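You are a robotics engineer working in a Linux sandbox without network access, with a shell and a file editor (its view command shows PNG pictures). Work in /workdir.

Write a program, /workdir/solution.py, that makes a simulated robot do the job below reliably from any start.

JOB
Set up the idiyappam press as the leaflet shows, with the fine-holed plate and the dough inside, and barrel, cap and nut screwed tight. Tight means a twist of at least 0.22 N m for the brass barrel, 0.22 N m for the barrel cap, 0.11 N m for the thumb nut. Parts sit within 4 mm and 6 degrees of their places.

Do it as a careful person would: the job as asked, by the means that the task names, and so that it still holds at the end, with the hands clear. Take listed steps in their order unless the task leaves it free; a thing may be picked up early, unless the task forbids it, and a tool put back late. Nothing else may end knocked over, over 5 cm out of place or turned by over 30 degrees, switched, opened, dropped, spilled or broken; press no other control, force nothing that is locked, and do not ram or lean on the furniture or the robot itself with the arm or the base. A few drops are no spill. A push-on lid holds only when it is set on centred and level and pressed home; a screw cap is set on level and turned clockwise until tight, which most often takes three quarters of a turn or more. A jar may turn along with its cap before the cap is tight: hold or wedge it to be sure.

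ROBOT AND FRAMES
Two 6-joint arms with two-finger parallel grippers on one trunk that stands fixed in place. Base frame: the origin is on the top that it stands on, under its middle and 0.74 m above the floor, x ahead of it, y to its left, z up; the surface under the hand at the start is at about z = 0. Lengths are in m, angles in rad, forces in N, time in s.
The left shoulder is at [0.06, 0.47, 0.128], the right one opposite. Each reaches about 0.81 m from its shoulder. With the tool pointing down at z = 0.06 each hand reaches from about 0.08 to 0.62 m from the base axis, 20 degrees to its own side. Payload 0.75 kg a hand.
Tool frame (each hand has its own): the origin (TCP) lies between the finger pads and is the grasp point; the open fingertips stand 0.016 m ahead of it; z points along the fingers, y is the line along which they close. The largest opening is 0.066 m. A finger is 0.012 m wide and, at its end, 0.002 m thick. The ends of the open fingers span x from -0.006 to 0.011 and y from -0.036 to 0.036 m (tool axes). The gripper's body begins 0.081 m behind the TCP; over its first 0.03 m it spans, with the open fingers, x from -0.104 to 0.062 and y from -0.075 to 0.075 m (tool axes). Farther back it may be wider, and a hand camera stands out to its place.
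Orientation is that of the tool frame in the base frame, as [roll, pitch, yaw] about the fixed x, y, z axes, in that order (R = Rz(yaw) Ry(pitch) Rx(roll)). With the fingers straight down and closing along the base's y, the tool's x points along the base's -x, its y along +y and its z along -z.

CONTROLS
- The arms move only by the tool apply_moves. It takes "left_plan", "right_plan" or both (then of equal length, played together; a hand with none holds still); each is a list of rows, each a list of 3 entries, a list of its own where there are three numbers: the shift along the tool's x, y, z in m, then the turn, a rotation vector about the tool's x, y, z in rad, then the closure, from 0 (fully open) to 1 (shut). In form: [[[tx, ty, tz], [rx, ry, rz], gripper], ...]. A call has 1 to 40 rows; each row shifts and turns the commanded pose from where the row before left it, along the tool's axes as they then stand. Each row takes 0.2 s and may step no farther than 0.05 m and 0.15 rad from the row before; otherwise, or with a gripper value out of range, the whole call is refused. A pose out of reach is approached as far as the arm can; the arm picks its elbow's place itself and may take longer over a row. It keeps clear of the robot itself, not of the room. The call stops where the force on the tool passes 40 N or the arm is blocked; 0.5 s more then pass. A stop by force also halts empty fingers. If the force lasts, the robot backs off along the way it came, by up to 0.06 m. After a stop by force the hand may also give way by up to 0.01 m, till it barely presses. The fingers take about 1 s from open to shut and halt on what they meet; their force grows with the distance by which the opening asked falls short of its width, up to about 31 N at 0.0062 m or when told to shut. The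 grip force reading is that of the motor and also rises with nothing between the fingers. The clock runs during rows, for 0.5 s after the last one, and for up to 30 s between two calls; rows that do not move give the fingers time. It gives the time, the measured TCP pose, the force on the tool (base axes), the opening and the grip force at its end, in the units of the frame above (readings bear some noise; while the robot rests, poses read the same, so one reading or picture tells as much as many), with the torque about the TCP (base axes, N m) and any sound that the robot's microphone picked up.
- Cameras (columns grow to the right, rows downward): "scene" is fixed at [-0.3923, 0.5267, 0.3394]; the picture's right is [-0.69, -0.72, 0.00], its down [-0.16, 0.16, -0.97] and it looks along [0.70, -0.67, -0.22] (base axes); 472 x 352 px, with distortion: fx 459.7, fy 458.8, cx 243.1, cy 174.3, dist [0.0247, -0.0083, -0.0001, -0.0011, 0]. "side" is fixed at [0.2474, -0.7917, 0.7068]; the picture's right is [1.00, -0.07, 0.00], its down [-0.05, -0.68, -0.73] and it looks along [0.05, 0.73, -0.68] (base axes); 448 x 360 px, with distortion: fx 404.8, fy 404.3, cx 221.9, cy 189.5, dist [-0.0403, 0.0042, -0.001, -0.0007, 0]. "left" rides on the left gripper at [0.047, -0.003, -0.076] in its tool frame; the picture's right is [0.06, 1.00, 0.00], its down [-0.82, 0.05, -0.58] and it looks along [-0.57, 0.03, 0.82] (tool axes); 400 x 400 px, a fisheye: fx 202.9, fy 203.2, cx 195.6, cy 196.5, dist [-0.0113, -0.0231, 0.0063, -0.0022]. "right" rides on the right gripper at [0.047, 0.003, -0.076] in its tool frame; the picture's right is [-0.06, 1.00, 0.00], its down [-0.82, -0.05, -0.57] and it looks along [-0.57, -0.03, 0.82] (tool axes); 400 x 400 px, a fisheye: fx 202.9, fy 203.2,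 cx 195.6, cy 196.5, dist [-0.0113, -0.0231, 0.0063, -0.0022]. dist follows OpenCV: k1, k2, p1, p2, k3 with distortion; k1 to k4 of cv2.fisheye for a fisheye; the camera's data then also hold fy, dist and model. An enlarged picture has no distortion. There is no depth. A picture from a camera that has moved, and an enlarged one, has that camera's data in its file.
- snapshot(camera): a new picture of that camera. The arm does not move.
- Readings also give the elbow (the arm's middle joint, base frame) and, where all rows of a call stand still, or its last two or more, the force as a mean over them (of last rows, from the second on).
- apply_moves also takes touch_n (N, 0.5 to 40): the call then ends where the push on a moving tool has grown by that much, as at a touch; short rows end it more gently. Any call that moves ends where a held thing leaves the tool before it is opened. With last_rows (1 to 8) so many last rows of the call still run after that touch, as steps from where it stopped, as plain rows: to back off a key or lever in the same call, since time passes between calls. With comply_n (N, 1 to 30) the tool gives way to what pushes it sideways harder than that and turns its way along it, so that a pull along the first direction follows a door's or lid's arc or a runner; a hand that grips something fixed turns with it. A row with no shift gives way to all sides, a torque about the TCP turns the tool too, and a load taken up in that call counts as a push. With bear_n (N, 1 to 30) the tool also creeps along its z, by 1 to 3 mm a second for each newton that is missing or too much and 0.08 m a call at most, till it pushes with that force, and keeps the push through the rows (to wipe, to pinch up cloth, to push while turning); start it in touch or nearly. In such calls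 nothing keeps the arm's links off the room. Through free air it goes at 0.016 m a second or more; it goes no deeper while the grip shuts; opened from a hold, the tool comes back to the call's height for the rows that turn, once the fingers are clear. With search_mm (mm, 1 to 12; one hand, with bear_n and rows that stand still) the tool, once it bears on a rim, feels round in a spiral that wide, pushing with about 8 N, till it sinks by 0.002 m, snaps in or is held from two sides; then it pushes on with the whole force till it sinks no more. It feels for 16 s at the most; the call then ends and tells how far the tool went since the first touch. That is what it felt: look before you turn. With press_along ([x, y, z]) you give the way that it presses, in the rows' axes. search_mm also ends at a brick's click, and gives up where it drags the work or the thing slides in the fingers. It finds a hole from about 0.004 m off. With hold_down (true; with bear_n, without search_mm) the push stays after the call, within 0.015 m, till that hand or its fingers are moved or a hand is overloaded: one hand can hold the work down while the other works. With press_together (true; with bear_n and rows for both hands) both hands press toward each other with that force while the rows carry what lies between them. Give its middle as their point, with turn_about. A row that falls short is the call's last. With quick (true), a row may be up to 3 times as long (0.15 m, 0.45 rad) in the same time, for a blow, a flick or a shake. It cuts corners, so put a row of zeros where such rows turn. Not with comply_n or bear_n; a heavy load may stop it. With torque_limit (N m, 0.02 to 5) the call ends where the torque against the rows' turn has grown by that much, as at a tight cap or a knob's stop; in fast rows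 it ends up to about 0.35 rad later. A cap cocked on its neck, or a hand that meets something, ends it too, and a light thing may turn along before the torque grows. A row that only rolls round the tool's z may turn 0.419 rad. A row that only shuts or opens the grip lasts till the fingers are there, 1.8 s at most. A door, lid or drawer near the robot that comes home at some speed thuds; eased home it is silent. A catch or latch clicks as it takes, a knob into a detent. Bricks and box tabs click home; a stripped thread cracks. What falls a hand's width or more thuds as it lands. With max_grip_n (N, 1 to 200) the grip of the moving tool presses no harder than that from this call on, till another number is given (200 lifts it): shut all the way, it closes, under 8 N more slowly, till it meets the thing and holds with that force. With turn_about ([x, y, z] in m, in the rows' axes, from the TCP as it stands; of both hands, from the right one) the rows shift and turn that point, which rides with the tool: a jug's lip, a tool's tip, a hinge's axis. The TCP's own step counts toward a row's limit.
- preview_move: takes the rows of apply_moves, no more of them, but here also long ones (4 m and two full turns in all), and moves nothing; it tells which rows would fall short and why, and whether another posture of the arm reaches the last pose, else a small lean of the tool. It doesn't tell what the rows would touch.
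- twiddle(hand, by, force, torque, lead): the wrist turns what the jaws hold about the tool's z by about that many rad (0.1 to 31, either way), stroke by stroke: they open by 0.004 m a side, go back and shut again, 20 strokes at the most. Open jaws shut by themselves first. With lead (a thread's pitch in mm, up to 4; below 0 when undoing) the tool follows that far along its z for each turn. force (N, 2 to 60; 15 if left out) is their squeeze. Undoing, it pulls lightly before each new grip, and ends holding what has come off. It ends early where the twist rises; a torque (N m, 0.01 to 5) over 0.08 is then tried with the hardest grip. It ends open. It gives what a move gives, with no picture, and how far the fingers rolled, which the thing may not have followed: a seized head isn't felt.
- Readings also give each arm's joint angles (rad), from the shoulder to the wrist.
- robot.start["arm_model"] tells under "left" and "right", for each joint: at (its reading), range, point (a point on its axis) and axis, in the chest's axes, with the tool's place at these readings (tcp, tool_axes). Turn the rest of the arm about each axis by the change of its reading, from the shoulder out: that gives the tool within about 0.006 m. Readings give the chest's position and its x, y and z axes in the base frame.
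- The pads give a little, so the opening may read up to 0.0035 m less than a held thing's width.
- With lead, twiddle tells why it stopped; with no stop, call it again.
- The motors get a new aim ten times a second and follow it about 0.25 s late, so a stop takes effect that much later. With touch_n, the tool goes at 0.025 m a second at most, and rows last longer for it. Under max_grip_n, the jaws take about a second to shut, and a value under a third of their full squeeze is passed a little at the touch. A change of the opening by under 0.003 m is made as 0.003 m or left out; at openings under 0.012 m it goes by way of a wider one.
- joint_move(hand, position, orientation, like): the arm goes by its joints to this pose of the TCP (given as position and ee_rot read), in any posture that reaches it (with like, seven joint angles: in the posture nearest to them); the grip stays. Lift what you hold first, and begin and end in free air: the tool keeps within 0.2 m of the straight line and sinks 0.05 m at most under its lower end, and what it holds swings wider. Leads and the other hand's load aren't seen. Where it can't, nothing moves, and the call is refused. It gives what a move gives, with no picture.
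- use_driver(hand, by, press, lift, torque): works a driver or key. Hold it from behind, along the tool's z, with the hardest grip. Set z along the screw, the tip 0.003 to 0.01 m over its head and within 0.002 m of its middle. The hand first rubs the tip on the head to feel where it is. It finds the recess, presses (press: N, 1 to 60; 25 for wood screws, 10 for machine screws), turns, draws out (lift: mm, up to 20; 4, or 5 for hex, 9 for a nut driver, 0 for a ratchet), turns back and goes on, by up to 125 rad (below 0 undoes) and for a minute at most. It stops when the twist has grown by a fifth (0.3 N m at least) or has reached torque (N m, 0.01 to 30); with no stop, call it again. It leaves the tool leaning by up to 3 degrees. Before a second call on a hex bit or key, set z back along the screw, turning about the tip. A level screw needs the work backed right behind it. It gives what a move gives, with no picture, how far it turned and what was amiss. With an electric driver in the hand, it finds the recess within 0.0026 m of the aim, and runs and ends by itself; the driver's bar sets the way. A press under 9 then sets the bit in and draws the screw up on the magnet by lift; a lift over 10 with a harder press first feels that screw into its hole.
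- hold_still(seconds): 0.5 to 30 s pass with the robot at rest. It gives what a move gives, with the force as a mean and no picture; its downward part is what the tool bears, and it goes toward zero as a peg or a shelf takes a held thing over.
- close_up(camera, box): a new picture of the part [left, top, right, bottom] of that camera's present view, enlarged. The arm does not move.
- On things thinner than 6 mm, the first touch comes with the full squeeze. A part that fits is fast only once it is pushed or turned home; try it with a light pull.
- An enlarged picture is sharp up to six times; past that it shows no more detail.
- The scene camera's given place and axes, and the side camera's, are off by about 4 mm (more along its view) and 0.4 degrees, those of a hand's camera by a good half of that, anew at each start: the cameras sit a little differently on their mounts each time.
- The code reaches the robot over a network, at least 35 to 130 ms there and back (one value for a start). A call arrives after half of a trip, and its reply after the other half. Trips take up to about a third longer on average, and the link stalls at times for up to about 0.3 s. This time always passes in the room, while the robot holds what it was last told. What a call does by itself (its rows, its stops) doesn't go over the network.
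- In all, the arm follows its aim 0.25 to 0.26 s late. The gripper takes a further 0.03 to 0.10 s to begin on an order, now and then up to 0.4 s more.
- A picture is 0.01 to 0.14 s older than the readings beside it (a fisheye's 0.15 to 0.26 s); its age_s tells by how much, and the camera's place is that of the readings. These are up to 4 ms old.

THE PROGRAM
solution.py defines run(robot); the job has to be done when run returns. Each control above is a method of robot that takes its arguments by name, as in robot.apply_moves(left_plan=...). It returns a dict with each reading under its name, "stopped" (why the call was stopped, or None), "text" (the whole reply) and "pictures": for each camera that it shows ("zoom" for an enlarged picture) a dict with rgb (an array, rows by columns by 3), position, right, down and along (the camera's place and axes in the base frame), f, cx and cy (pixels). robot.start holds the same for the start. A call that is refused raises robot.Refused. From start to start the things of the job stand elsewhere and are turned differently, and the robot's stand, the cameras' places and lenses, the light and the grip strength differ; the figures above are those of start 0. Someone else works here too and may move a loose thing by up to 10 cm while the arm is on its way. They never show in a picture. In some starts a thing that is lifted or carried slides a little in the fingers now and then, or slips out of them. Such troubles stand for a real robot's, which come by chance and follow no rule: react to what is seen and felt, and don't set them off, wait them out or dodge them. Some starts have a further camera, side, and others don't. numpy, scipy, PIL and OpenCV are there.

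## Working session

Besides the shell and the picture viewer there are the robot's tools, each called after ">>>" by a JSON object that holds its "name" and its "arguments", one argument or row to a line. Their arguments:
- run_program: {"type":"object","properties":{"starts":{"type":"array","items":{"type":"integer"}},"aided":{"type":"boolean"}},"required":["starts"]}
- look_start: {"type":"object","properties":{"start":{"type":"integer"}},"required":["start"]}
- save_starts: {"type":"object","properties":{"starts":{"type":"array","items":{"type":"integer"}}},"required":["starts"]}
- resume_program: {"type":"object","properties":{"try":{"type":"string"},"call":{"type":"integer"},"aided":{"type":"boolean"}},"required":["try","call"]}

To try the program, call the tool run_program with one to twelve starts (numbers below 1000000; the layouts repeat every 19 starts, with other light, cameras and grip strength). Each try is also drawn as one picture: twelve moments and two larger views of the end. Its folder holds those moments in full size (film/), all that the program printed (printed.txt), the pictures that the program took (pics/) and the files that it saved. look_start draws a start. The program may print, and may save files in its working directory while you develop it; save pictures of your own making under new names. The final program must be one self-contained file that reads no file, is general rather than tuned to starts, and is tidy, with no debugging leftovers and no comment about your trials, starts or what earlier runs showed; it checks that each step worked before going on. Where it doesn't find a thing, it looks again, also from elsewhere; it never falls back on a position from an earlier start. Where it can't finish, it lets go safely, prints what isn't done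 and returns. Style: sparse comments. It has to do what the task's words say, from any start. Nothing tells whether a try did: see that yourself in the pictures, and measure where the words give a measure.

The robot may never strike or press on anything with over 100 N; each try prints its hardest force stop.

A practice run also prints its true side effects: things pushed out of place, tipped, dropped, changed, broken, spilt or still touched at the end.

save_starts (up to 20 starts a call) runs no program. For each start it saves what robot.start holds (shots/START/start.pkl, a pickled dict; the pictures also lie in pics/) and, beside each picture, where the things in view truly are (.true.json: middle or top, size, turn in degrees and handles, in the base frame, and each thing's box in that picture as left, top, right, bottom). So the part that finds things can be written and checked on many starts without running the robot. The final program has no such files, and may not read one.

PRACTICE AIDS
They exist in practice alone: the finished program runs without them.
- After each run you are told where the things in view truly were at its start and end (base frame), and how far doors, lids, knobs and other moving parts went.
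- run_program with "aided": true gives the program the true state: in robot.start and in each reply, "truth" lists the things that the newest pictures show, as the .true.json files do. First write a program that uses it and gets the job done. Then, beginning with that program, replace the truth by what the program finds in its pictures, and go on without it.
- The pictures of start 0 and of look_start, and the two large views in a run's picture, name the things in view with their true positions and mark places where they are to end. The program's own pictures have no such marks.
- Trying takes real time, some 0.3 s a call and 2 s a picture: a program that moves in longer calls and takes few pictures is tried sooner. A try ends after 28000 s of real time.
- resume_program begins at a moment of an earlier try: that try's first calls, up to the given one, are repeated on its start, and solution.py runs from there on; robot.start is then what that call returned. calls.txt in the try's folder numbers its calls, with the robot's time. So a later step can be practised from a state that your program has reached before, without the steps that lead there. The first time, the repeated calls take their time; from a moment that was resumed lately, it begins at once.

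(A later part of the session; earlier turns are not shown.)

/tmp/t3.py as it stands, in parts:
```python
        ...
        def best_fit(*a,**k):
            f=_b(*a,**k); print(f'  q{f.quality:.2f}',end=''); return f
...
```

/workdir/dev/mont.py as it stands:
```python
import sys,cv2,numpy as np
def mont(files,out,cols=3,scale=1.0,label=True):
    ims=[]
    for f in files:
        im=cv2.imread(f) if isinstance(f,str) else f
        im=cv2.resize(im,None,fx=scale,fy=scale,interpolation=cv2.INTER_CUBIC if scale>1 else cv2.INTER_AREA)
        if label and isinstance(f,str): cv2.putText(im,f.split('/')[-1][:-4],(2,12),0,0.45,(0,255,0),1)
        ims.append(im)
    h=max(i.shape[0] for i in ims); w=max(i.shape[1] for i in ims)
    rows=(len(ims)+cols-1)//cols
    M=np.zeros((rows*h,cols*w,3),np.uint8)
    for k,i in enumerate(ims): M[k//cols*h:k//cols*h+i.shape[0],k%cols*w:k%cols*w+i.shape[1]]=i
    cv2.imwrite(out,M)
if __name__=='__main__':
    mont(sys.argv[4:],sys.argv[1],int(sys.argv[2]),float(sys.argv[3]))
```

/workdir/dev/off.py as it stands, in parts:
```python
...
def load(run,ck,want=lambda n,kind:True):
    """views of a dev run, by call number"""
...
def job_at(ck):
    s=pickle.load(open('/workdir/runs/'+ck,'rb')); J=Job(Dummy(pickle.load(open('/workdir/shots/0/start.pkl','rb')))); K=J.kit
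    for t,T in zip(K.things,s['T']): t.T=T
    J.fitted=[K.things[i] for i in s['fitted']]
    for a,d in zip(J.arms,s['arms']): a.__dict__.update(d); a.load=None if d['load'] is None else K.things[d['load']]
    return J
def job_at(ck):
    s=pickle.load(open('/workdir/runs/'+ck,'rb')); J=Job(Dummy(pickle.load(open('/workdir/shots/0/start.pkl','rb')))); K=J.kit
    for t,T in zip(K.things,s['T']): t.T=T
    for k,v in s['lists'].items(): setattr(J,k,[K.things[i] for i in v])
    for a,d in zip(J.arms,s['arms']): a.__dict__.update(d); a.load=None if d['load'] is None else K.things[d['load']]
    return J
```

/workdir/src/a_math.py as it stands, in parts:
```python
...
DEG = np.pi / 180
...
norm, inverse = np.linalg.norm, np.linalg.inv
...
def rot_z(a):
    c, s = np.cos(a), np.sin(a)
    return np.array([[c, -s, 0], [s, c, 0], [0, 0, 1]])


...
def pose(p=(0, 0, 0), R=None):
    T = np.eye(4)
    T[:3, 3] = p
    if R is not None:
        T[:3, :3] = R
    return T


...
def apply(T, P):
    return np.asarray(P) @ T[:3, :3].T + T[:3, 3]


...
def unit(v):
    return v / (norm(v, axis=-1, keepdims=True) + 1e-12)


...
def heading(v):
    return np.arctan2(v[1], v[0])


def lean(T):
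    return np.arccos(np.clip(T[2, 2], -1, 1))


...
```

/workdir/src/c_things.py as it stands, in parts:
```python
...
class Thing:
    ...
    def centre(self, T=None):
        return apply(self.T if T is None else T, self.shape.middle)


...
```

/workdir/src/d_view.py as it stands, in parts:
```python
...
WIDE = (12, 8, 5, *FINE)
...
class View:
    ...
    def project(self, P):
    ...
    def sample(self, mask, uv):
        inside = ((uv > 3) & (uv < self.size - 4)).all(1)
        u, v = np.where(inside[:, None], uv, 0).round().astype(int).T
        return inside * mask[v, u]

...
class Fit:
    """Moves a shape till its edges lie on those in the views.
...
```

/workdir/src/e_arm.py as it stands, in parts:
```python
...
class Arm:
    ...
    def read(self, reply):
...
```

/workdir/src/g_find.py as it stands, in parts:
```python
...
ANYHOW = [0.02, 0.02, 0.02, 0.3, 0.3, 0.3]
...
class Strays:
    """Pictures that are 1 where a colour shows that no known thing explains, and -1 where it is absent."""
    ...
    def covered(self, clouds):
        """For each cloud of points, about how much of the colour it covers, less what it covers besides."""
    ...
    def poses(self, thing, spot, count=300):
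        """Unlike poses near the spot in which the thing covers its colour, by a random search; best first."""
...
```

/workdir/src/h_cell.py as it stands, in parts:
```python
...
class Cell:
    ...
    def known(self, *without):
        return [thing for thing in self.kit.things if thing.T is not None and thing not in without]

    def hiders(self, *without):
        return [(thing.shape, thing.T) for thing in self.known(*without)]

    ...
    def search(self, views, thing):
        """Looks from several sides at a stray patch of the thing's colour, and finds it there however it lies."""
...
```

>>> {"name": "run_program", "arguments": {
  "starts": [125,126,127,128,129,130,131,132,114,115,116,117],
  "aided": true
}}

```text
start 125: the program ran to its end; ended at 1033 s after 680 calls; force stops 0; side effects: none; picture: runs/083_start125/film.png
truly, at the start (base frame, m): press stand middle [0.2, 0.04, 0.036], turned -77.0 degrees; fine-holed plate middle [0.354, 0.24, 0.026], turned -94.0 degrees; dough roll middle [0.159, 0.341, 0.027], turned -84.0 degrees; brass plunger middle [0.143, -0.321, 0.053], turned -7.0 degrees; cross handle middle [0.334, -0.183, 0.008], turned -3.0 degrees; brass barrel middle [0.229, 0.203, 0.029], turned 162.0 degrees; barrel cap middle [0.153, -0.124, 0.012], turned 37.0 degrees; thumb nut middle [0.23, -0.131, 0.01], turned -14.0 degrees; slotted plate middle [0.348, 0.16, 0.026], turned -64.0 degrees; leaflet middle [0.524, 0.072, 0.133], turned -84.0 degrees; plate rest middle [0.354, 0.24, 0.011], turned -94.0 degrees; star plate middle [0.359, 0.32, 0.026], turned -94.0 degrees; steel saucer middle [0.159, 0.341, 0.006], turned -84.0 degrees
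truly, at the end (base frame, m): press stand middle [0.2, 0.04, 0.036], turned -77.0 degrees; fine-holed plate middle [0.2, 0.04, 0.072], turned -75.0 degrees; dough roll middle [0.201, 0.04, 0.098], turned 15.0 degrees; brass plunger middle [0.199, 0.041, 0.173], turned 105.0 degrees; cross handle middle [0.199, 0.041, 0.207], turned -77.0 degrees; brass barrel middle [0.2, 0.04, 0.1], turned -130.0 degrees; barrel cap middle [0.2, 0.04, 0.14], turned 172.0 degrees; thumb nut middle [0.199, 0.041, 0.224], turned 84.0 degrees; star plate middle [0.359, 0.32, 0.026], turned -94.0 degrees; steel saucer middle [0.159, 0.341, 0.006], turned -84.0 degrees; plate rest middle [0.354, 0.24, 0.011], turned -94.0 degrees; steel canister middle [0.59, 0.62, 0.068], turned -76.0 degrees; slotted plate middle [0.348, 0.16, 0.026], turned -64.0 degrees
left to do: [] calls 680 t 1033 cpu 69

start 126: the program ran to its end; ended at 996 s after 660 calls; force stops 0; side effects: none; picture: runs/083_start126/film.png
truly, at the start (base frame, m): press stand middle [0.258, -0.102, 0.036], turned 91.0 degrees; fine-holed plate middle [0.327, 0.137, 0.026], turned -86.0 degrees; dough roll middle [0.081, 0.272, 0.027], turned -108.0 degrees; brass plunger middle [0.191, -0.254, 0.053], turned -81.0 degrees; cross handle middle [0.331, -0.227, 0.008], turned 175.0 degrees; brass barrel middle [0.181, 0.082, 0.029], turned 9.0 degrees; barrel cap middle [0.36, -0.338, 0.012], turned 41.0 degrees; thumb nut middle [0.098, -0.281, 0.01], turned -91.0 degrees; slotted plate middle [0.333, 0.058, 0.026], turned -56.0 degrees; plate rest middle [0.327, 0.137, 0.011], turned -86.0 degrees; star plate middle [0.321, 0.217, 0.026], turned -86.0 degrees; leaflet middle [0.534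, -0.151, 0.133], turned -87.0 degrees; steel saucer middle [0.081, 0.272, 0.006], turned -108.0 degrees
truly, at the end (base frame, m): press stand middle [0.258, -0.102, 0.036], turned 91.0 degrees; fine-holed plate middle [0.258, -0.101, 0.072], turned -30.0 degrees; dough roll middle [0.258, -0.102, 0.098], turned 3.0 degrees; brass plunger middle [0.259, -0.102, 0.172], turned -30.0 degrees; cross handle middle [0.258, -0.102, 0.206], turned -29.0 degrees; brass barrel middle [0.258, -0.102, 0.1], turned -105.0 degrees; barrel cap middle [0.258, -0.102, 0.14], turned -139.0 degrees; thumb nut middle [0.259, -0.102, 0.223], turned 108.0 degrees; steel canister middle [0.59, 0.52, 0.068], turned -76.0 degrees; star plate middle [0.321, 0.217, 0.026], turned -86.0 degrees; steel saucer middle [0.081, 0.272, 0.006], turned -108.0 degrees; plate rest middle [0.327, 0.137, 0.011], turned -86.0 degrees
left to do: [] calls 660 t 996 cpu 59

start 127: the program ran to its end; ended at 954 s after 612 calls; force stops 0; side effects: none; picture: runs/083_start127/film.png
truly, at the start (base frame, m): press stand middle [0.258, -0.046, 0.036], turned -74.0 degrees; fine-holed plate middle [0.429, 0.246, 0.026], turned -101.0 degrees; dough roll middle [0.242, 0.265, 0.027], turned -88.0 degrees; brass plunger middle [0.264, -0.483, 0.053], turned -143.0 degrees; cross handle middle [0.251, -0.258, 0.008], turned 27.0 degrees; brass barrel middle [0.317, 0.143, 0.029], turned 3.0 degrees; barrel cap middle [0.439, -0.116, 0.012], turned 104.0 degrees; thumb nut middle [0.321, -0.351, 0.01], turned 44.0 degrees; slotted plate middle [0.413, 0.167, 0.026], turned -71.0 degrees; plate rest middle [0.429, 0.246, 0.011], turned -101.0 degrees; steel saucer middle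 [0.242, 0.265, 0.006], turned -88.0 degrees; star plate middle [0.445, 0.324, 0.026], turned -101.0 degrees; leaflet middle [0.648, -0.165, 0.133], turned -91.0 degrees
truly, at the end (base frame, m): press stand middle [0.258, -0.046, 0.036], turned -74.0 degrees; fine-holed plate middle [0.258, -0.046, 0.072], turned 46.0 degrees; dough roll middle [0.259, -0.045, 0.098], turned 99.0 degrees; brass plunger middle [0.258, -0.046, 0.173], turned 135.0 degrees; cross handle middle [0.258, -0.047, 0.207], turned 47.0 degrees; brass barrel middle [0.258, -0.046, 0.1], turned -121.0 degrees; barrel cap middle [0.258, -0.046, 0.14], turned -139.0 degrees; thumb nut middle [0.258, -0.046, 0.224], turned 123.0 degrees; star plate middle [0.445, 0.324, 0.026], turned -101.0 degrees; steel saucer middle [0.242, 0.265, 0.006], turned -88.0 degrees; plate rest middle [0.429, 0.246, 0.011], turned -101.0 degrees; slotted plate middle [0.413, 0.167, 0.026], turned -71.0 degrees; steel canister middle [0.69, 0.52, 0.068], turned -76.0 degrees
left to do: [] calls 612 t 954 cpu 77

start 128: the program ran to its end; ended at 1136 s after 708 calls; force stops 0; side effects: none; picture: runs/083_start128/film.png
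truly, at the start (base frame, m): press stand middle [0.287, 0.013, 0.036], turned 94.0 degrees; fine-holed plate middle [0.464, 0.237, 0.026], turned -83.0 degrees; dough roll middle [0.272, 0.248, 0.027], turned -72.0 degrees; brass plunger middle [0.439, -0.252, 0.053], turned 102.0 degrees; cross handle middle [0.434, -0.355, 0.008], turned -155.0 degrees; brass barrel middle [0.405, 0.472, 0.029], turned 75.0 degrees; barrel cap middle [0.279, -0.21, 0.012], turned -177.0 degrees; thumb nut middle [0.251, -0.389, 0.01], turned -164.0 degrees; slotted plate middle [0.473, 0.157, 0.026], turned -53.0 degrees; steel saucer middle [0.272, 0.248, 0.006], turned -72.0 degrees; plate rest middle [0.464, 0.237, 0.011], turned -83.0 degrees; star plate middle [0.454, 0.316, 0.026], turned -83.0 degrees; leaflet middle [0.657, -0.039, 0.133], turned -91.0 degrees
truly, at the end (base frame, m): press stand middle [0.292, 0.052, 0.036], turned 90.0 degrees; fine-holed plate middle [0.291, 0.052, 0.072], turned -150.0 degrees; dough roll middle [0.293, 0.053, 0.099], turned 169.0 degrees; brass plunger middle [0.291, 0.052, 0.174], turned -30.0 degrees; cross handle middle [0.292, 0.052, 0.207], turned 150.0 degrees; brass barrel middle [0.292, 0.052, 0.1], turned -121.0 degrees; barrel cap middle [0.292, 0.052, 0.14], turned 6.0 degrees; thumb nut middle [0.291, 0.052, 0.224], turned -60.0 degrees; star plate middle [0.454, 0.316, 0.026], turned -83.0 degrees; steel saucer middle [0.272, 0.248, 0.006], turned -72.0 degrees; plate rest middle [0.464, 0.237, 0.011], turned -83.0 degrees; steel canister middle [0.69, 0.62, 0.068], turned -76.0 degrees; slotted plate middle [0.473, 0.157, 0.026], turned -53.0 degrees
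left to do: [] calls 708 t 1136 cpu 82

start 129: the program ran to its end; ended at 1267 s after 820 calls; force stops 0; side effects: none; picture: runs/083_start129/film.png
truly, at the start (base frame, m): press stand middle [0.186, -0.031, 0.036], turned 105.0 degrees; fine-holed plate middle [0.292, 0.232, 0.026], turned -105.0 degrees; dough roll middle [0.102, 0.309, 0.027], turned -110.0 degrees; brass plunger middle [0.185, -0.215, 0.053], turned 27.0 degrees; cross handle middle [0.258, -0.302, 0.008], turned 99.0 degrees; brass barrel middle [0.124, 0.122, 0.029], turned -6.0 degrees; barrel cap middle [0.08, -0.259, 0.012], turned -73.0 degrees; thumb nut middle [-0.005, -0.356, 0.01], turned 56.0 degrees; slotted plate middle [0.272, 0.154, 0.026], turned -75.0 degrees; leaflet middle [0.495, -0.085, 0.133], turned -92.0 degrees; plate rest middle [0.292, 0.232, 0.011], turned -105.0 degrees; star plate middle [0.313, 0.309, 0.026], turned -105.0 degrees; steel saucer middle [0.102, 0.309, 0.006], turned -110.0 degrees
truly, at the end (base frame, m): press stand middle [0.186, -0.031, 0.036], turned 104.0 degrees; fine-holed plate middle [0.187, -0.03, 0.072], turned 29.0 degrees; dough roll middle [0.185, -0.031, 0.098], turned -23.0 degrees; brass plunger middle [0.187, -0.03, 0.173], turned 132.0 degrees; cross handle middle [0.187, -0.03, 0.207], turned -136.0 degrees; brass barrel middle [0.186, -0.031, 0.1], turned -111.0 degrees; barrel cap middle [0.186, -0.031, 0.14], turned 121.0 degrees; thumb nut middle [0.187, -0.03, 0.224], turned -23.0 degrees; star plate middle [0.313, 0.309, 0.026], turned -105.0 degrees; steel canister middle [0.54, 0.57, 0.068], turned -76.0 degrees; plate rest middle [0.292, 0.232, 0.011], turned -105.0 degrees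; steel saucer middle [0.102, 0.309, 0.006], turned -110.0 degrees; slotted plate middle [0.272, 0.154, 0.026], turned -75.0 degrees
Trouble: the left arm was stopped on its way.
Trouble: the handle is not where it was.
left to do: [] calls 820 t 1267 cpu 112

start 130: the program ran to its end; ended at 1022 s after 655 calls; force stops 0; side effects: none; picture: runs/083_start130/film.png
truly, at the start (base frame, m): press stand middle [0.326, -0.054, 0.036], turned 3.0 degrees; fine-holed plate middle [0.446, 0.207, 0.026], turned -81.0 degrees; dough roll middle [0.247, 0.287, 0.027], turned -100.0 degrees; brass plunger middle [0.392, -0.31, 0.053], turned 36.0 degrees; cross handle middle [0.118, -0.108, 0.008], turned -78.0 degrees; brass barrel middle [0.25, 0.134, 0.029], turned 34.0 degrees; barrel cap middle [0.252, -0.395, 0.012], turned 25.0 degrees; thumb nut middle [0.403, -0.182, 0.01], turned -147.0 degrees; slotted plate middle [0.459, 0.128, 0.026], turned -51.0 degrees; plate rest middle [0.446, 0.207, 0.011], turned -81.0 degrees; leaflet middle [0.612, -0.13, 0.133], turned -90.0 degrees; steel saucer middle [0.247, 0.287, 0.006], turned -100.0 degrees; star plate middle [0.434, 0.286, 0.026], turned -81.0 degrees
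truly, at the end (base frame, m): press stand middle [0.317, -0.067, 0.036], turned 4.0 degrees; dough roll middle [0.316, -0.067, 0.098], turned -39.0 degrees; brass plunger middle [0.318, -0.068, 0.173], turned -27.0 degrees; cross handle middle [0.318, -0.068, 0.206], turned 64.0 degrees; brass barrel middle [0.317, -0.067, 0.1], turned -105.0 degrees; barrel cap middle [0.317, -0.067, 0.14], turned 72.0 degrees; thumb nut middle [0.318, -0.068, 0.224], turned -72.0 degrees; steel saucer middle [0.246, 0.287, 0.006], turned -100.0 degrees; star plate middle [0.434, 0.286, 0.026], turned -81.0 degrees; plate rest middle [0.446, 0.207, 0.011], turned -81.0 degrees
left to do: [] calls 655 t 1022 cpu 81

start 131: the program ran to its end; ended at 1026 s after 698 calls; force stops 0; side effects: none; picture: runs/083_start131/film.png
truly, at the start (base frame, m): press stand middle [0.332, 0.069, 0.036], turned -104.0 degrees; fine-holed plate middle [0.428, 0.301, 0.026], turned -103.0 degrees; dough roll middle [0.215, 0.354, 0.027], turned -69.0 degrees; brass plunger middle [0.371, -0.292, 0.053], turned 175.0 degrees; cross handle middle [0.411, -0.172, 0.008], turned 51.0 degrees; brass barrel middle [0.166, 0.192, 0.029], turned -47.0 degrees; barrel cap middle [0.362, -0.386, 0.012], turned -137.0 degrees; thumb nut middle [0.184, -0.182, 0.01], turned 48.0 degrees; slotted plate middle [0.41, 0.223, 0.026], turned -73.0 degrees; plate rest middle [0.428, 0.301, 0.011], turned -103.0 degrees; steel saucer middle [0.215, 0.354, 0.006], turned -69.0 degrees; star plate middle [0.446, 0.379, 0.026], turned -103.0 degrees; leaflet middle [0.647, -0.049, 0.133], turned -88.0 degrees
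truly, at the end (base frame, m): press stand middle [0.332, 0.068, 0.036], turned -104.0 degrees; fine-holed plate middle [0.332, 0.068, 0.072], turned -90.0 degrees; dough roll middle [0.333, 0.068, 0.098], turned 29.0 degrees; brass plunger middle [0.331, 0.068, 0.173], turned 166.0 degrees; cross handle middle [0.331, 0.068, 0.207], turned -105.0 degrees; brass barrel middle [0.332, 0.068, 0.1], turned -150.0 degrees; barrel cap middle [0.332, 0.068, 0.14], turned 58.0 degrees; thumb nut middle [0.331, 0.068, 0.224], turned -55.0 degrees; star plate middle [0.446, 0.379, 0.026], turned -103.0 degrees; steel saucer middle [0.215, 0.354, 0.006], turned -69.0 degrees; plate rest middle [0.428, 0.301, 0.011], turned -103.0 degrees; slotted plate middle [0.41, 0.223, 0.026], turned -73.0 degrees; steel canister middle [0.69, 0.62, 0.068], turned -76.0 degrees
left to do: [] calls 698 t 1026 cpu 81

start 132: the program ran to its end; ended at 1177 s after 751 calls; force stops 0; side effects: none; picture: runs/083_start132/film.png
truly, at the start (base frame, m): press stand middle [0.39, -0.024, 0.036], turned -55.0 degrees; fine-holed plate middle [0.434, 0.297, 0.026], turned -89.0 degrees; dough roll middle [0.277, 0.319, 0.027], turned -111.0 degrees; brass plunger middle [0.158, -0.037, 0.053], turned 67.0 degrees; cross handle middle [0.394, -0.316, 0.008], turned 89.0 degrees; brass barrel middle [0.261, 0.197, 0.029], turned -164.0 degrees; barrel cap middle [0.192, -0.242, 0.012], turned 115.0 degrees; thumb nut middle [0.467, -0.172, 0.01], turned -89.0 degrees; slotted plate middle [0.435, 0.217, 0.026], turned -59.0 degrees; leaflet middle [0.641, -0.019, 0.133], turned -86.0 degrees; plate rest middle [0.434, 0.297, 0.011], turned -89.0 degrees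; steel saucer middle [0.277, 0.319, 0.006], turned -111.0 degrees; star plate middle [0.433, 0.377, 0.026], turned -89.0 degrees
truly, at the end (base frame, m): press stand middle [0.358, -0.093, 0.036], turned -50.0 degrees; fine-holed plate middle [0.358, -0.093, 0.072], turned 44.0 degrees; dough roll middle [0.36, -0.093, 0.098], turned 127.0 degrees; brass plunger middle [0.358, -0.093, 0.173], turned -53.0 degrees; cross handle middle [0.357, -0.093, 0.207], turned -51.0 degrees; brass barrel middle [0.358, -0.093, 0.1], turned 99.0 degrees; barrel cap middle [0.358, -0.093, 0.14], turned -140.0 degrees; thumb nut middle [0.358, -0.093, 0.224], turned 91.0 degrees; star plate middle [0.433, 0.377, 0.026], turned -89.0 degrees; steel saucer middle [0.276, 0.319, 0.006], turned -111.0 degrees; plate rest middle [0.434, 0.297, 0.011], turned -89.0 degrees; slotted plate middle [0.435, 0.217, 0.026], turned -59.0 degrees; steel canister middle [0.69, 0.62, 0.068], turned -76.0 degrees
left to do: [] calls 751 t 1177 cpu 85

start 114: the program ran to its end; ended at 1003 s after 650 calls; force stops 0; side effects: none; picture: runs/083_start114/film.png
truly, at the start (base frame, m): press stand middle [0.288, -0.08, 0.036], turned -119.0 degrees; fine-holed plate middle [0.415, 0.178, 0.026], turned -92.0 degrees; dough roll middle [0.211, 0.284, 0.027], turned -58.0 degrees; brass plunger middle [0.253, -0.29, 0.053], turned 158.0 degrees; cross handle middle [0.438, -0.178, 0.008], turned -89.0 degrees; brass barrel middle [0.24, 0.124, 0.029], turned 37.0 degrees; barrel cap middle [0.287, -0.397, 0.012], turned 59.0 degrees; thumb nut middle [0.537, -0.312, 0.01], turned -102.0 degrees; slotted plate middle [0.413, 0.098, 0.026], turned -62.0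 degrees; plate rest middle [0.415, 0.178, 0.011], turned -92.0 degrees; star plate middle [0.418, 0.258, 0.026], turned -92.0 degrees; steel saucer middle [0.211, 0.284, 0.006], turned -58.0 degrees; leaflet middle [0.645, -0.022, 0.133], turned -84.0 degrees
truly, at the end (base frame, m): press stand middle [0.288, -0.08, 0.036], turned -119.0 degrees; fine-holed plate middle [0.287, -0.08, 0.072], turned -90.0 degrees; dough roll middle [0.288, -0.079, 0.098], turned -5.0 degrees; brass plunger middle [0.287, -0.08, 0.173], turned 152.0 degrees; cross handle middle [0.288, -0.08, 0.207], turned 61.0 degrees; brass barrel middle [0.288, -0.08, 0.1], turned -99.0 degrees; barrel cap middle [0.288, -0.08, 0.14], turned 137.0 degrees; thumb nut middle [0.287, -0.08, 0.224], turned -129.0 degrees; steel saucer middle [0.211, 0.283, 0.006], turned -58.0 degrees; star plate middle [0.418, 0.258, 0.026], turned -92.0 degrees; plate rest middle [0.415, 0.178, 0.011], turned -92.0 degrees; steel canister middle [0.69, 0.52, 0.068], turned -76.0 degrees
left to do: [] calls 650 t 1003 cpu 65

start 115: the program ran to its end; ended at 1037 s after 699 calls; force stops 0; side effects: none; picture: runs/083_start115/film.png
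truly, at the start (base frame, m): press stand middle [0.233, 0.105, 0.036], turned -73.0 degrees; fine-holed plate middle [0.404, 0.346, 0.026], turned -96.0 degrees; dough roll middle [0.285, 0.378, 0.027], turned -96.0 degrees; brass plunger middle [0.461, 0.099, 0.053], turned -152.0 degrees; cross handle middle [0.54, -0.328, 0.008], turned 70.0 degrees; brass barrel middle [0.514, 0.313, 0.029], turned 51.0 degrees; barrel cap middle [0.239, -0.411, 0.012], turned -152.0 degrees; thumb nut middle [0.289, -0.076, 0.01], turned 165.0 degrees; slotted plate middle [0.396, 0.266, 0.026], turned -66.0 degrees; plate rest middle [0.404, 0.346, 0.011], turned -96.0 degrees; steel saucer middle [0.285, 0.378, 0.006], turned -96.0 degrees; leaflet middle [0.625, -0.017, 0.133], turned -95.0 degrees; star plate middle [0.412, 0.426, 0.026], turned -96.0 degrees
truly, at the end (base frame, m): press stand middle [0.233, 0.105, 0.036], turned -73.0 degrees; fine-holed plate middle [0.234, 0.106, 0.072], turned -60.0 degrees; dough roll middle [0.234, 0.106, 0.098], turned -133.0 degrees; brass plunger middle [0.233, 0.106, 0.173], turned -13.0 degrees; cross handle middle [0.233, 0.106, 0.207], turned -14.0 degrees; brass barrel middle [0.233, 0.105, 0.1], turned -135.0 degrees; barrel cap middle [0.233, 0.105, 0.14], turned 41.0 degrees; thumb nut middle [0.233, 0.106, 0.224], turned -22.0 degrees; star plate middle [0.412, 0.426, 0.026], turned -96.0 degrees; steel saucer middle [0.285, 0.378, 0.006], turned -96.0 degrees; plate rest middle [0.404, 0.346, 0.011], turned -96.0 degrees; slotted plate middle [0.396, 0.266, 0.026], turned -66.0 degrees
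left to do: [] calls 699 t 1037 cpu 73

start 116: the program ran to its end; ended at 932 s after 624 calls; force stops 0; side effects: none; picture: runs/083_start116/film.png
truly, at the start (base frame, m): press stand middle [0.267, -0.09, 0.036], turned -107.0 degrees; fine-holed plate middle [0.407, 0.162, 0.026], turned -88.0 degrees; dough roll middle [0.198, 0.242, 0.027], turned -80.0 degrees; brass plunger middle [0.287, -0.439, 0.053], turned -50.0 degrees; cross handle middle [0.397, -0.256, 0.008], turned 31.0 degrees; brass barrel middle [0.212, 0.076, 0.029], turned -26.0 degrees; barrel cap middle [0.275, -0.251, 0.012], turned 115.0 degrees; thumb nut middle [0.464, -0.418, 0.01], turned 174.0 degrees; slotted plate middle [0.41, 0.082, 0.026], turned -58.0 degrees; plate rest middle [0.407, 0.162, 0.011], turned -88.0 degrees; star plate middle [0.405, 0.242, 0.026], turned -88.0 degrees; steel saucer middle [0.198, 0.242, 0.006], turned -80.0 degrees; leaflet middle [0.607, -0.139, 0.133], turned -91.0 degrees
truly, at the end (base frame, m): press stand middle [0.267, -0.09, 0.036], turned -107.0 degrees; fine-holed plate middle [0.266, -0.09, 0.072], turned -76.0 degrees; dough roll middle [0.266, -0.09, 0.098], turned 37.0 degrees; brass plunger middle [0.267, -0.09, 0.173], turned -136.0 degrees; cross handle middle [0.267, -0.09, 0.207], turned -47.0 degrees; brass barrel middle [0.267, -0.09, 0.1], turned 135.0 degrees; barrel cap middle [0.267, -0.09, 0.14], turned -110.0 degrees; thumb nut middle [0.267, -0.09, 0.224], turned -179.0 degrees; star plate middle [0.405, 0.242, 0.026], turned -88.0 degrees; steel saucer middle [0.198, 0.242, 0.006], turned -80.0 degrees; steel canister middle [0.64, 0.47, 0.068], turned -76.0 degrees; plate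 rest middle [0.407, 0.162, 0.011], turned -88.0 degrees
left to do: [] calls 624 t 932 cpu 63

start 117: the program ran to its end; ended at 1417 s after 867 calls; force stops 0; side effects: none; picture: runs/083_start117/film.png
truly, at the start (base frame, m): press stand middle [0.181, 0.004, 0.036], turned 160.0 degrees; fine-holed plate middle [0.307, 0.287, 0.026], turned -88.0 degrees; dough roll middle [0.16, 0.316, 0.027], turned -105.0 degrees; brass plunger middle [0.048, -0.143, 0.053], turned 7.0 degrees; cross handle middle [0.183, -0.249, 0.008], turned 179.0 degrees; brass barrel middle [0.361, 0.04, 0.029], turned -73.0 degrees; barrel cap middle [0.454, -0.296, 0.012], turned 75.0 degrees; thumb nut middle [0.129, -0.158, 0.01], turned -92.0 degrees; slotted plate middle [0.31, 0.207, 0.026], turned -58.0 degrees; leaflet middle [0.563, 0.057, 0.133], turned -90.0 degrees; plate rest middle [0.307, 0.287, 0.011], turned -88.0 degrees; star plate middle [0.305, 0.367, 0.026], turned -88.0 degrees; steel saucer middle [0.16, 0.316, 0.006], turned -105.0 degrees
truly, at the end (base frame, m): press stand middle [0.187, 0.014, 0.036], turned 161.0 degrees; fine-holed plate middle [0.188, 0.014, 0.072], turned -151.0 degrees; dough roll middle [0.189, 0.014, 0.098], turned -49.0 degrees; brass plunger middle [0.188, 0.015, 0.173], turned 101.0 degrees; cross handle middle [0.187, 0.014, 0.207], turned 101.0 degrees; brass barrel middle [0.187, 0.014, 0.1], turned 138.0 degrees; barrel cap middle [0.187, 0.014, 0.14], turned 40.0 degrees; thumb nut middle [0.188, 0.015, 0.224], turned 11.0 degrees; star plate middle [0.305, 0.367, 0.026], turned -88.0 degrees; plate rest middle [0.307, 0.287, 0.011], turned -88.0 degrees; steel saucer middle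 [0.16, 0.316, 0.006], turned -105.0 degrees; steel canister middle [0.59, 0.62, 0.068], turned -76.0 degrees; slotted plate middle [0.31, 0.207, 0.026], turned -58.0 degrees
Trouble: the left arm was stopped on its way.
Trouble: the right arm was stopped on its way.
Trouble: the right arm was stopped on its way.
left to do: [] calls 867 t 1417 cpu 117
```

```bash
cd /workdir; python3 dev/lg.py 083_start129 | cut -c1-260; python3 dev/lg.py 083_start117 | cut -c1-260; cat dev/end.py | head -30; ls runs/083_start117 | grep -v "^v0\|^ck_"
```

```text
# 083_start129
h0 h61 
 61 fine: l15 W@79(2.8>-1.4 at 89) 
 91 barr: l60 !@102<stopped in row 4 (left hand): the held thing left the tool; the commanded pose is now the measured one> X@102<the left arm was stopped on its way> RECOVER@102 lowq@136(barr 0.30) lowq@136(barr 0.35) 
 136 barr: l60 5.2 5.2 5.2 0.1T 0.2T 
 234 doug: l15 
 274 plun: r0 
 309 cap:: r15 [270 -160 0]L0 r0 W@351(3.7>-0.5 at 219) W@355(2.9>0.4 at 208) W@363(3.1>-1.6 at 179) W@371(3.2>-0.0 at 154) W@374(2.8>0.6 at 147) 5.2 5.2 5.2 0.7T 0.1T 
 439 hand: r0 lowq@442(hand 0.29) X@442<the handle is not where it was> RECOVER@442 lowq@471(hand 0.38) 
 471 hand: r0 
 505 nut:: hop none r30 5.2 5.2 5.2 5.2 5.2 5.2 5.2 1.6T 0.1T 1.3T 0.1T | end  817 1259 
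# 083_start117
h2 h61 
 61 fine: l0 
 113 barr: r45 W@135(3.0>1.0 at 91) 5.2 5.2 5.2 0.2T 0.1T 
 216 doug: l0 W@244(2.8>-1.9 at 138) 
 257 plun: r30 
 296 cap:: r0 [330 10 0]L0 l0 !@330<heard: thud | stopped in row 6 (left hand): the held thing left the tool; the commanded pose is now the measur> X@330<the left arm was stopped on its way> RECOVER@330 
 365 cap:: l0 W@383(2.6>-0.5 at 236) W@397(3.7>-0.6 at 189) 5.2 5.2 5.2 0.3T 0.1T 
 478 hand: r0 [320 0 0]L0 !@493<stopped in row 4 (right hand): the held thing left the tool; the commanded pose is now the measured one> X@493<the right arm was stopped on its way> RECOVER@493 lowq@527(hand 0.29) lowq@527(hand 0.30) lowq@527(hand 0.29) lowq@52
 527 hand: r0 [340 0 0]L0 !@539<stopped in row 5 (right hand): the held thing left the tool; the commanded pose is now the measured one> X@539<the right arm was stopped on its way> RECOVER@539 lowq@573(hand 0.36) lowq@573(hand 0.33) lowq@573(hand 0.35) lowq@57
 573 hand: r0 [330 0 0]L0 l0 
 631 nut:: r15 W@656(2.6>-1.1 at 223) 5.2 5.2 5.2 5.2 5.2 5.2 5.2 1.6T 0.1T 1.1T 0.1T | end  864 1407 
"""end.py run: checks the end state from the logged truth"""
import pickle,sys,glob,numpy as np
Z={'fine-holed plate':72,'brass barrel':100,'dough roll':98.5,'brass plunger':173.5,'barrel cap':140,'cross handle':207,'thumb nut':224.5}
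w=lambda a,p:(a+p/2)%p-p/2
for run in sorted(glob.glob('/workdir/runs/'+sys.argv[1]+'*')):
    T={}; seq=[]
    for n,k,r in pickle.load(open(run+'/log.pkl','rb')):
        T.update({t['name']:t for t in r.get('truth') or []})
        if 0<k.get('torque_limit',1)<0.2 and r['stopped']: seq.append((k['torque_limit'],T['thumb nut']['yaw']-T['brass plunger']['yaw']))
    S=np.array(T['press stand']['centre'])*1e3; d={n:np.linalg.norm(np.array(T[n]['centre'])*1e3-[S[0],S[1],z]) for n,z in Z.items()}
    h,p,s,nut=(T[n]['yaw'] for n in('cross handle','brass plunger','press stand','thumb nut'))
    first=[a for l,a in seq if l<0.1]; n=max(d,key=d.get)
    print(run[-7:],f"worst {n[-5:]} {d[n]:.1f} h-p {w(h-p,90):.0f} h-s {w(h-s,60):.0f}",f"nut past snug {(first[-1]-(nut-p)+20)%360-20:.0f}" if first else '')
calls.txt
film
film.png
log.pkl
log.txt
pics
printed.txt
solution.py
```

```bash
cd /workdir; python3 dev/end.py 083; python3 dev/lg.py 083_start129 439 472 | cut -c1-200 | grep -v find_press; python3 dev/lg.py 083 | grep -o "lowq@[0-9]*([^)]*)" | wc -l;  python3 dev/lg.py 083 | grep -v "RECOVER" | grep "lowq\|X@\|!@\|missing" | cut -c1-200
```

```text
tart114 worst  roll 1.1 h-p -1 h-s 0 nut past snug 75
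tart115 worst  roll 1.5 h-p -1 h-s -1 nut past snug 76
tart116 worst  roll 1.1 h-p -1 h-s 0 nut past snug 86
tart117 worst  roll 2.1 h-p 0 h-s 0 nut past snug 65
tart125 worst unger 1.5 h-p -2 h-s 0 nut past snug 77
tart126 worst unger 1.8 h-p 1 h-s 0 nut past snug 66
tart127 worst  roll 1.5 h-p 2 h-s 1 nut past snug 80
tart128 worst  roll 1.5 h-p 0 h-s 0 nut past snug 93
tart129 worst unger 1.5 h-p 2 h-s 0 nut past snug 68
tart130 worst andle 1.7 h-p 1 h-s 0 nut past snug 68
tart131 worst  roll 1.1 h-p -1 h-s -1 nut past snug 73
tart132 worst  roll 2.1 h-p 2 h-s -1 nut past snug 73
# 083_start129
439 712 fit cap q0.79 d [0.1 0.2 0.7 -0.1 -0.4 -0. ] at [185.5 -28. 128.6] L0.5 err [-0.7 2.8 0.6]
439 712 -> is_seated True
439 712 -> tighten true [0.186, -0.031, 0.14] yaw 121.0 tilt 0
439 712 -> mount true [0.186, -0.031, 0.14] yaw 121.0 tilt 0
439 712 == mount handle: ck_439
439 712 mount handle
439 712 place_stand
439 712 hop handle right tilt 0 None
439 712 pick right handle [0 0 20]L180
442 720 fit handle q0.29 d [-8.2 -0.5 0.6 -0. 0. -1.2] at [251.9 -298.8 0.6] L0.0 err [49.9 -56.8 0.6]
442 720 x the handle is not where it was
442 720 x the handle is not where it was
442 720 == recover: ck_442
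442 720 recover handle
442 720 free_hands
444 722 take_stock handle
463 761 search (.,.,.,.) handle
471 783 spot [0.2 -0.27 0.01] views 4
471 783 == viewed from 463: ck_471
471 783 fit handle q0.38 d [-0.6 -1.8 2.8 -4.7 10.4 2. ] at [202.1 -227.6 106. ] L87.0 err [3.3 0.1 98.4]
471 783 -> search handle [1 3 0] [192 -226 0]L0 true [0.191, -0.229, 0.008] yaw 98.0 tilt 0
471 783 -> take_stock stand [0 4 0] fine-ho [0 4 3] barrel [0 4 0] dough [0 4 -2] plunger [0 5 1] cap [0 4 1] handle [1 3 0] nut [9 4 -1] leaflet [1 6 -1] plate r [-1 3 -5] saucer [-2 3 -1] 
471 783 == mount handle: ck_471
471 783 mount handle
471 783 place_stand
471 783 hop handle right tilt 0 None
471 783 pick right handle [0 0 20]L180
17
 392 hand: r0 lowq@428(plun 0.57) 
 361 hand: r0 lowq@394(plun 0.58) 
 415 hand: r15 [410 30 0]L0 l0 lowq@471(plun 0.56) 
 472 nut:: r30 lowq@485(nut  0.58) 5.2 5.2 5.2 5.2 5.2 5.2 5.2 1.6T 0.2T 1.3T 0.3T | end  705 1127 
 443 nut:: r30 lowq@485(cap  0.59) 5.2 5.2 5.2 5.2 5.2 5.2 5.2 1.5T 0.1T 1.2T 0.1T | end  695 1019 
```

```bash
cd /workdir; cat > /tmp/t7.py <<'EOF'
exec(open('/workdir/dev/off.py').read())
import re
for run,ck in (('083_start129',471),('083_start117',527),('083_start117',573)):
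    txt=open(f'/workdir/runs/{run}/log.txt').read()
    n0=int(re.search(rf'viewed from (\d+): ck_{ck}',txt).group(1)); spot=np.array(re.search(rf'{ck} +\d+ +spot \[(.*?)\]',txt).group(1).split(),float)
    print(re.search(rf'{ck} +\d+ +-> search.*',txt).group(0))
    V,K,A,log=load(run,f'{run}/ck_{ck}.pkl',lambda c,k:k=='close_up' and n0<c<=ck); V=list(V.values())
    J=job_at(f'{run}/ck_{ck}.pkl'); K=J.kit; h=K.handle
    S=Strays(V,h.colour,J.known(h)); P=S.poses(h,spot)
    for T in P: print('  ',(h.centre(T)*1e3).round(),round(lean(T)/DEG),round(heading(T[:,0])/DEG),'x up',T[2,0].round(2),S.covered(apply(T,h.shape.points)[None]).round(4))
    if ck==471:
        T=pose((0.191,-0.229,0),rot_z(98*DEG)); print('true',S.covered(apply(T,h.shape.points)[None]))
        for i,v in enumerate(V): cv2.imwrite(f'/tmp/a{i}.png',v.rgb[:,:,::-1]); cv2.imwrite(f'/tmp/b{i}.png',((S.pictures[i]+1)*127).astype(np.uint8))
EOF
python3 /tmp/t7.py;  python3 dev/mont.py /tmp/m.png 4 0.7 /tmp/a[0-3].png /tmp/b[0-3].png
```

```text
471  783    -> search  handle [1 3 0] [ 192 -226  0]L0 true [0.191, -0.229, 0.008] yaw 98.0 tilt 0
   [ 187. -220.   93.] 101 -53 x up -0.96 [1146.64]
true [5.19]
527  855    -> search  handle [-1 -1  0] [ 188 -239  0]L0 true [0.189, -0.238, 0.008] yaw 176.0 tilt 0
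   [ 170. -238.   79.] 56 -6 x up -0.62 [5439.81]
   [ 180. -239.   82.] 74 -5 x up -0.67 [7451.79]
   [ 169. -232.   64.] 60 -21 x up -0.81 [4014.81]
   [ 173. -222.   76.] 80 -48 x up -0.81 [2389.3]
   [ 175. -234.   71.] 58 -18 x up -0.85 [4613.52]
573  947    -> search  handle [-1 -1  0] [ 183 -276  0]L0 true [0.184, -0.275, 0.008] yaw -171.0 tilt 0
   [ 175. -271.   87.] 52 -7 x up -0.57 [2592.58]
   [ 151. -281.   81.] 95 13 x up -0.69 [8920.34]
   [ 171. -276.   78.] 78 4 x up -0.64 [4747.54]
   [ 144. -279.   80.] 95 -175 x up 0.45 [9435.26]
   [ 159. -266.   85.] 80 -48 x up -0.81 [-513.89]
```

```bash
cd /workdir; cat > /tmp/t8.py <<'EOF'
exec(open('/workdir/dev/off.py').read())
import re
old=Strays.covered
def new(self, clouds):
    middles = clouds.mean(1, keepdims=True)
    spread = (clouds - middles).transpose(0, 2, 1) @ (clouds - middles)
    facing = np.linalg.det(spread)[:, None, None] * inverse(spread)
    total = 0
    for view, picture in zip(self.views, self.pictures):
        share = view.sample(picture, view.project(clouds.reshape(-1, 3))).reshape(len(clouds), -1).mean(1)
        way = unit(middles - view.eye)
        total += share * np.sqrt((way @ facing * way).sum((1, 2)))
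    return total
cases=[]
for f in sorted(glob.glob('/workdir/runs/0[5-8]*/log.txt')):
    run=f.split('/')[-2]; txt=open(f).read()
    for m in re.finditer(r'spot \[(.*?)\] views (\d+)\n.*viewed from (\d+): ck_(\d+)\n(?:.*fit.*\n)*.*-> search +(\S+).* true \[(.*?)\] yaw (\S+) tilt (\d+)',txt):
        if int(m.group(2))>0: cases.append((run,np.array(m.group(1).split(),float),int(m.group(3)),int(m.group(4)),m.group(5),np.array(m.group(6).split(','),float),int(m.group(8))))
seen=set()
for run,spot,n0,ck,name,c,tilt in cases[int(sys.argv[1])::2]:
    key=(run[4:],name,tuple(c))
    if key in seen or norm(spot[:2]-c[:2])>0.08: continue
    seen.add(key)
    try:
        V,K,A,log=load(run,f'{run}/ck_{ck}.pkl',lambda c,k:k=='close_up' and n0<c<=ck); V=list(V.values())
        J=job_at(f'{run}/ck_{ck}.pkl'); K=J.kit; h=next(p for p in K.parts if p.name.startswith(name))
    except Exception as e: continue
    spot=np.r_[h.T[:2,3],spot[2]]; out=f'{run} {ck} {name:7s} tilt {tilt:3d}'
    for fn in (old,new):
        Strays.covered=fn; P=Strays(V,h.colour,J.known(h)).poses(h,spot); H=J.hiders(h)
        fits=sorted((Fit(V,h.shape,T,ANYHOW,H,WIDE[1:]) for T in P),key=quality)
        fits=sorted((best_fit(V,h.shape,f.T,ANYHOW,H) for f in fits[-4:]),key=quality)
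        out+=f' | n{len(P):2d} '+(f'q{fits[-1].quality:.2f} e{norm(h.centre(fits[-1].T)-c)*1e3:3.0f} L{lean(fits[-1].T)/DEG:3.0f}' if fits else 'none')
    print(out,flush=True)
EOF
(timeout 550 python3 /tmp/t8.py 0 > /tmp/o0.txt 2>&1 &  timeout 550 python3 /tmp/t8.py 1 > /tmp/o1.txt 2>&1; wait); sort /tmp/o0.txt /tmp/o1.txt
```

```text
053_start44 128 fine-ho tilt  31 | n17 q0.70 e 41 L 26 | n11 q0.70 e 41 L 26
054_start44 128 fine-ho tilt   0 | n 9 q0.75 e  4 L  0 | n 6 q0.74 e  4 L  0
055_start44 140 barrel  tilt  97 | n20 q0.69 e  5 L 97 | n10 q0.69 e  5 L 97
055_start44 194 barrel  tilt  97 | n21 q0.69 e  4 L 97 | n10 q0.70 e  4 L 97
055_start50 138 barrel  tilt  97 | n20 q0.68 e  2 L 97 | n12 q0.67 e  2 L 97
055_start50 192 barrel  tilt  97 | n20 q0.70 e  3 L 97 | n14 q0.70 e  3 L 97
055_start50 245 barrel  tilt  97 | n16 q0.70 e  2 L 97 | n15 q0.70 e  2 L 97
055_start50 297 barrel  tilt  97 | n15 q0.70 e  1 L 97 | n15 q0.70 e  1 L 97
055_start53 443 nut     tilt   0 | n41 q0.73 e  4 L  1 | n50 q0.72 e  3 L  1
055_start62 457 handle  tilt   0 | n 6 q0.24 e105 L 79 | n 5 q0.70 e 12 L  4
055_start72 528 nut     tilt   0 | n44 q0.73 e  4 L  1 | n40 q0.74 e  4 L  1
069_start25 242 dough   tilt   0 | n18 q0.79 e  3 L  0 | n19 q0.79 e  3 L  0
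069_start25 351 cap     tilt   0 | n27 q0.73 e  6 L  0 | n13 q0.73 e  6 L  0
069_start27 198 barrel  tilt  97 | n22 q0.67 e  3 L 97 | n19 q0.67 e  3 L 97
069_start27 637 nut     tilt   0 | n46 q0.72 e  4 L  1 | n44 q0.72 e  4 L  1
069_start33 167 barrel  tilt  97 | n17 q0.70 e  3 L 96 | n 8 q0.69 e  3 L 96
069_start33 316 dough   tilt  90 | n28 q0.71 e  4 L 90 | n25 q0.70 e  5 L 90
069_start33 600 nut     tilt 180 | n47 q0.68 e  8 L  0 | n46 q0.68 e  7 L  0
069_start39 138 barrel  tilt  97 | n16 q0.67 e  4 L 96 | n16 q0.68 e  4 L 96
069_start39 357 cap     tilt   0 | n37 q0.68 e  6 L  0 | n29 q0.68 e  6 L  0
069_start39 405 cap     tilt   0 | n32 q0.69 e  4 L  0 | n23 q0.69 e  4 L  0
069_start43 322 cap     tilt   0 | n41 q0.72 e 11 L  0 | n30 q0.72 e 11 L  0
069_start48 307 plunger tilt 100 | n 0 none | n 0 none
069_start48 558 nut     tilt   0 | n42 q0.73 e  2 L  1 | n42 q0.73 e  2 L  1
076_start21 270 plunger tilt   0 | n 0 none | n 0 none
076_start41 330 cap     tilt   0 | n36 q0.72 e  4 L  0 | n27 q0.72 e  4 L  0
076_start57 131 fine-ho tilt   0 | n14 q0.73 e  2 L  0 | n 9 q0.73 e  2 L  0
076_start57 189 fine-ho tilt   0 | n17 q0.75 e  2 L  0 | n12 q0.75 e  2 L  0
076_start64 152 fine-ho tilt   0 | n12 q0.67 e  3 L  0 | n 7 q0.68 e  3 L  0
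076_start71 495 handle  tilt 180 | n 7 q0.76 e  7 L  0 | n 6 q0.75 e  7 L  1
076_start80 437 handle  tilt   0 | n 3 q0.31 e 79 L 86 | n 6 q0.79 e  2 L  1
080_start66 375 cap     tilt   0 | n22 q0.61 e  5 L  0 | n17 q0.61 e  5 L  0
080_start66 536 handle  tilt   0 | n 5 q0.34 e 67 L 22 | n 6 q0.75 e  4 L  1
080_start77 131 fine-ho tilt   0 | n10 q0.73 e  2 L  0 | n 6 q0.73 e  2 L  0
080_start81 464 handle  tilt   0 | n 3 q0.39 e 84 L 92 | n 5 q0.70 e 10 L  5
080_start99 121 barrel  tilt   0 | n 1 q0.27 e 62 L141 | n29 q0.75 e  6 L  0
082_start86 293 dough   tilt  90 | n13 q0.76 e  1 L 90 | n12 q0.76 e  1 L 90
082_start86 590 nut     tilt  90 | n47 q0.64 e  2 L 90 | n44 q0.63 e  3 L 90
082_start86 623 nut     tilt  90 | n45 q0.63 e  3 L 90 | n43 q0.64 e  2 L 90
083_start117 365 cap     tilt   0 | n36 q0.71 e  3 L  0 | n17 q0.71 e  3 L  0
083_start117 527 handle  tilt   0 | n10 q0.30 e121 L 87 | n 6 q0.80 e  1 L  0
083_start117 573 handle  tilt   0 | n 8 q0.35 e 73 L 96 | n 6 q0.78 e  2 L  0
083_start129 136 barrel  tilt  97 | n17 q0.70 e  3 L 97 | n14 q0.70 e  3 L 97
083_start129 471 handle  tilt   0 | n 3 q0.38 e 98 L 87 | n 7 q0.78 e  3 L  0
```

```bash
cd /workdir; python3 dev/lg.py 069_start33 560 640 | cut -c1-170 | grep -v "find_press" | head -40; python3 dev/lg.py 069_start48 300 312 | cut -c1-170 | head
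```

```text
# 069_start33
561 927 fit nut q0.69 d [-0.2 -0. 0.4 -0. 0.2 -0. ] at [244.9 -391.4 0.8] L0.2 err [-5.7 -2.4 0. ]
563 929 fit nut q0.65 d [-0.1 0.1 0.2 -0.1 0.1 0.2] at [244.8 -391.2 1. ] L0.4 err [-5.8 -2.2 0.2]
563 929 close_on right nut
564 931 -> close_on w27.0
565 933 !! stopped in row 5 (right hand): the held thing left the tool; the commanded pose is now the measured one
565 933 x the right arm was stopped on its way
565 933 x the right arm was stopped on its way
565 933 == recover: ck_565
565 933 recover nut
565 933 free_hands
572 940 take_stock nut
591 978 search (.,.,.,.) nut
600 1001 spot [0.29 -0.41 0.01] views 4
600 1001 == viewed from 591: ck_600
600 1001 fit nut q0.68 d [-0.1 -0. -0. 0.2 -0.9 0. ] at [284.8 -402.4 16.9] L179.2 err [-6.2 -2.8 -2.3]
600 1001 fit nut q0.68 d [-0.1 -0. -0. -0. 0.4 0. ] at [285. -402.3 4.8] L0.5 err [-6.5 -2.5 4. ]
600 1001 fit nut q0.68 d [0. -0. -0. 0. 0.2 0. ] at [284.9 -402.4 16.9] L179.8 err [-5.8 -2.7 -2.3]
600 1001 fit nut q0.68 d [-0. 0. -0. -0.1 -0.2 0. ] at [284.9 -402.4 16.9] L179.8 err [-6.5 -2.6 -2.3]
600 1001 -> search nut [-6 -3 -2] [285 -402 17]L180 true [0.291, -0.4, 0.01] yaw -53.0 tilt 180
600 1001 -> take_stock stand [-4 -3 0] fine-ho [-4 -3 0] barrel [-4 -3 0] dough [-4 -3 -2] plunger [-3 -4 3] cap [-4 -3 1] handle [-3 -4 1] nut [-6 -3 -2] leaflet [-2 3 -
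601 1014 look_round right handle
602 1014 -> look_round True
602 1014 == mount nut: ck_602
602 1014 mount nut
602 1014 place_stand
602 1014 hop nut right tilt 140 [345 -328 14]L90
602 1014 pick right nut [-2 -9 2]L40
605 1046 fit nut q0.63 d [-0.3 -0.3 0.3 -0.2 -0. 0.1] at [284.6 -402.7 17.3] L179.6 err [-6.8 -2.9 -1.9]
607 1048 fit nut q0.69 d [0.4 0. 0.3 0. -0.3 1. ] at [285. -402.7 17.5] L179.5 err [-6.4 -2.9 -1.7]
609 1050 fit nut q0.72 d [-0.1 0.3 -0. 0.1 0.1 -0.1] at [284.9 -402.4 17.5] L179.7 err [-6.4 -2.6 -1.7]
609 1050 close_on right nut
610 1051 -> close_on w26.6
612 1053 fit nut q0.65 d [0.3 0.3 -0.2 0.4 -0.3 0.4] at [284.4 -402.2 57.2] L179.5 err [-5.9 -2.3 -1. ]
612 1053 put_down right [345 -328 14]L90 [-9 0 2]L40
614 1061 fit nut q0.60 d [-0. -0. -0. 0. 0.1 -0.1] at [343.3 -328. 54.5] L89.8 err [-5.9 -2.8 -0.5]
618 1067 fit nut q0.60 d [-2.4 -1.9 -1.2 0.2 0.1 -0.5] at [342.2 -329.9 12.9] L89.8 err [-6. -2.6 -1.2]
618 1067 hop nut right tilt 40 [390 -260 0]L0
618 1067 pick right nut [-2 -10 15]L140
622 1101 fit nut q0.69 d [1. 1.3 0.1 -0.1 -0.1 0.5] at [343.2 -328.5 13. ] L89.9 err [-5.1 -1.3 -1.1]
# 069_start48
307 522 spot [0.12 -0.24 0.02] views 4
307 522 == viewed from 299: ck_307
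307 522 -> search plunger [3 0 0] [122 -238 22]L101 true [0.171, -0.24, 0.012] yaw 73.0 tilt 100
307 522 -> take_stock stand [1 -1 1] fine-ho [1 -1 -1] barrel [1 -1 0] dough [1 0 0] plunger [3 0 0] cap [3 -1 0] handle [2 0 0] nut [2 -1 -1] leaflet [2 2 -1] plate r [1
307 522 == mount plunger: ck_307
307 522 mount plunger
307 522 place_stand
307 522 hop plunger right tilt 60 [380 -280 0]L0
307 522 pick right plunger [-7 0 66]L120
```

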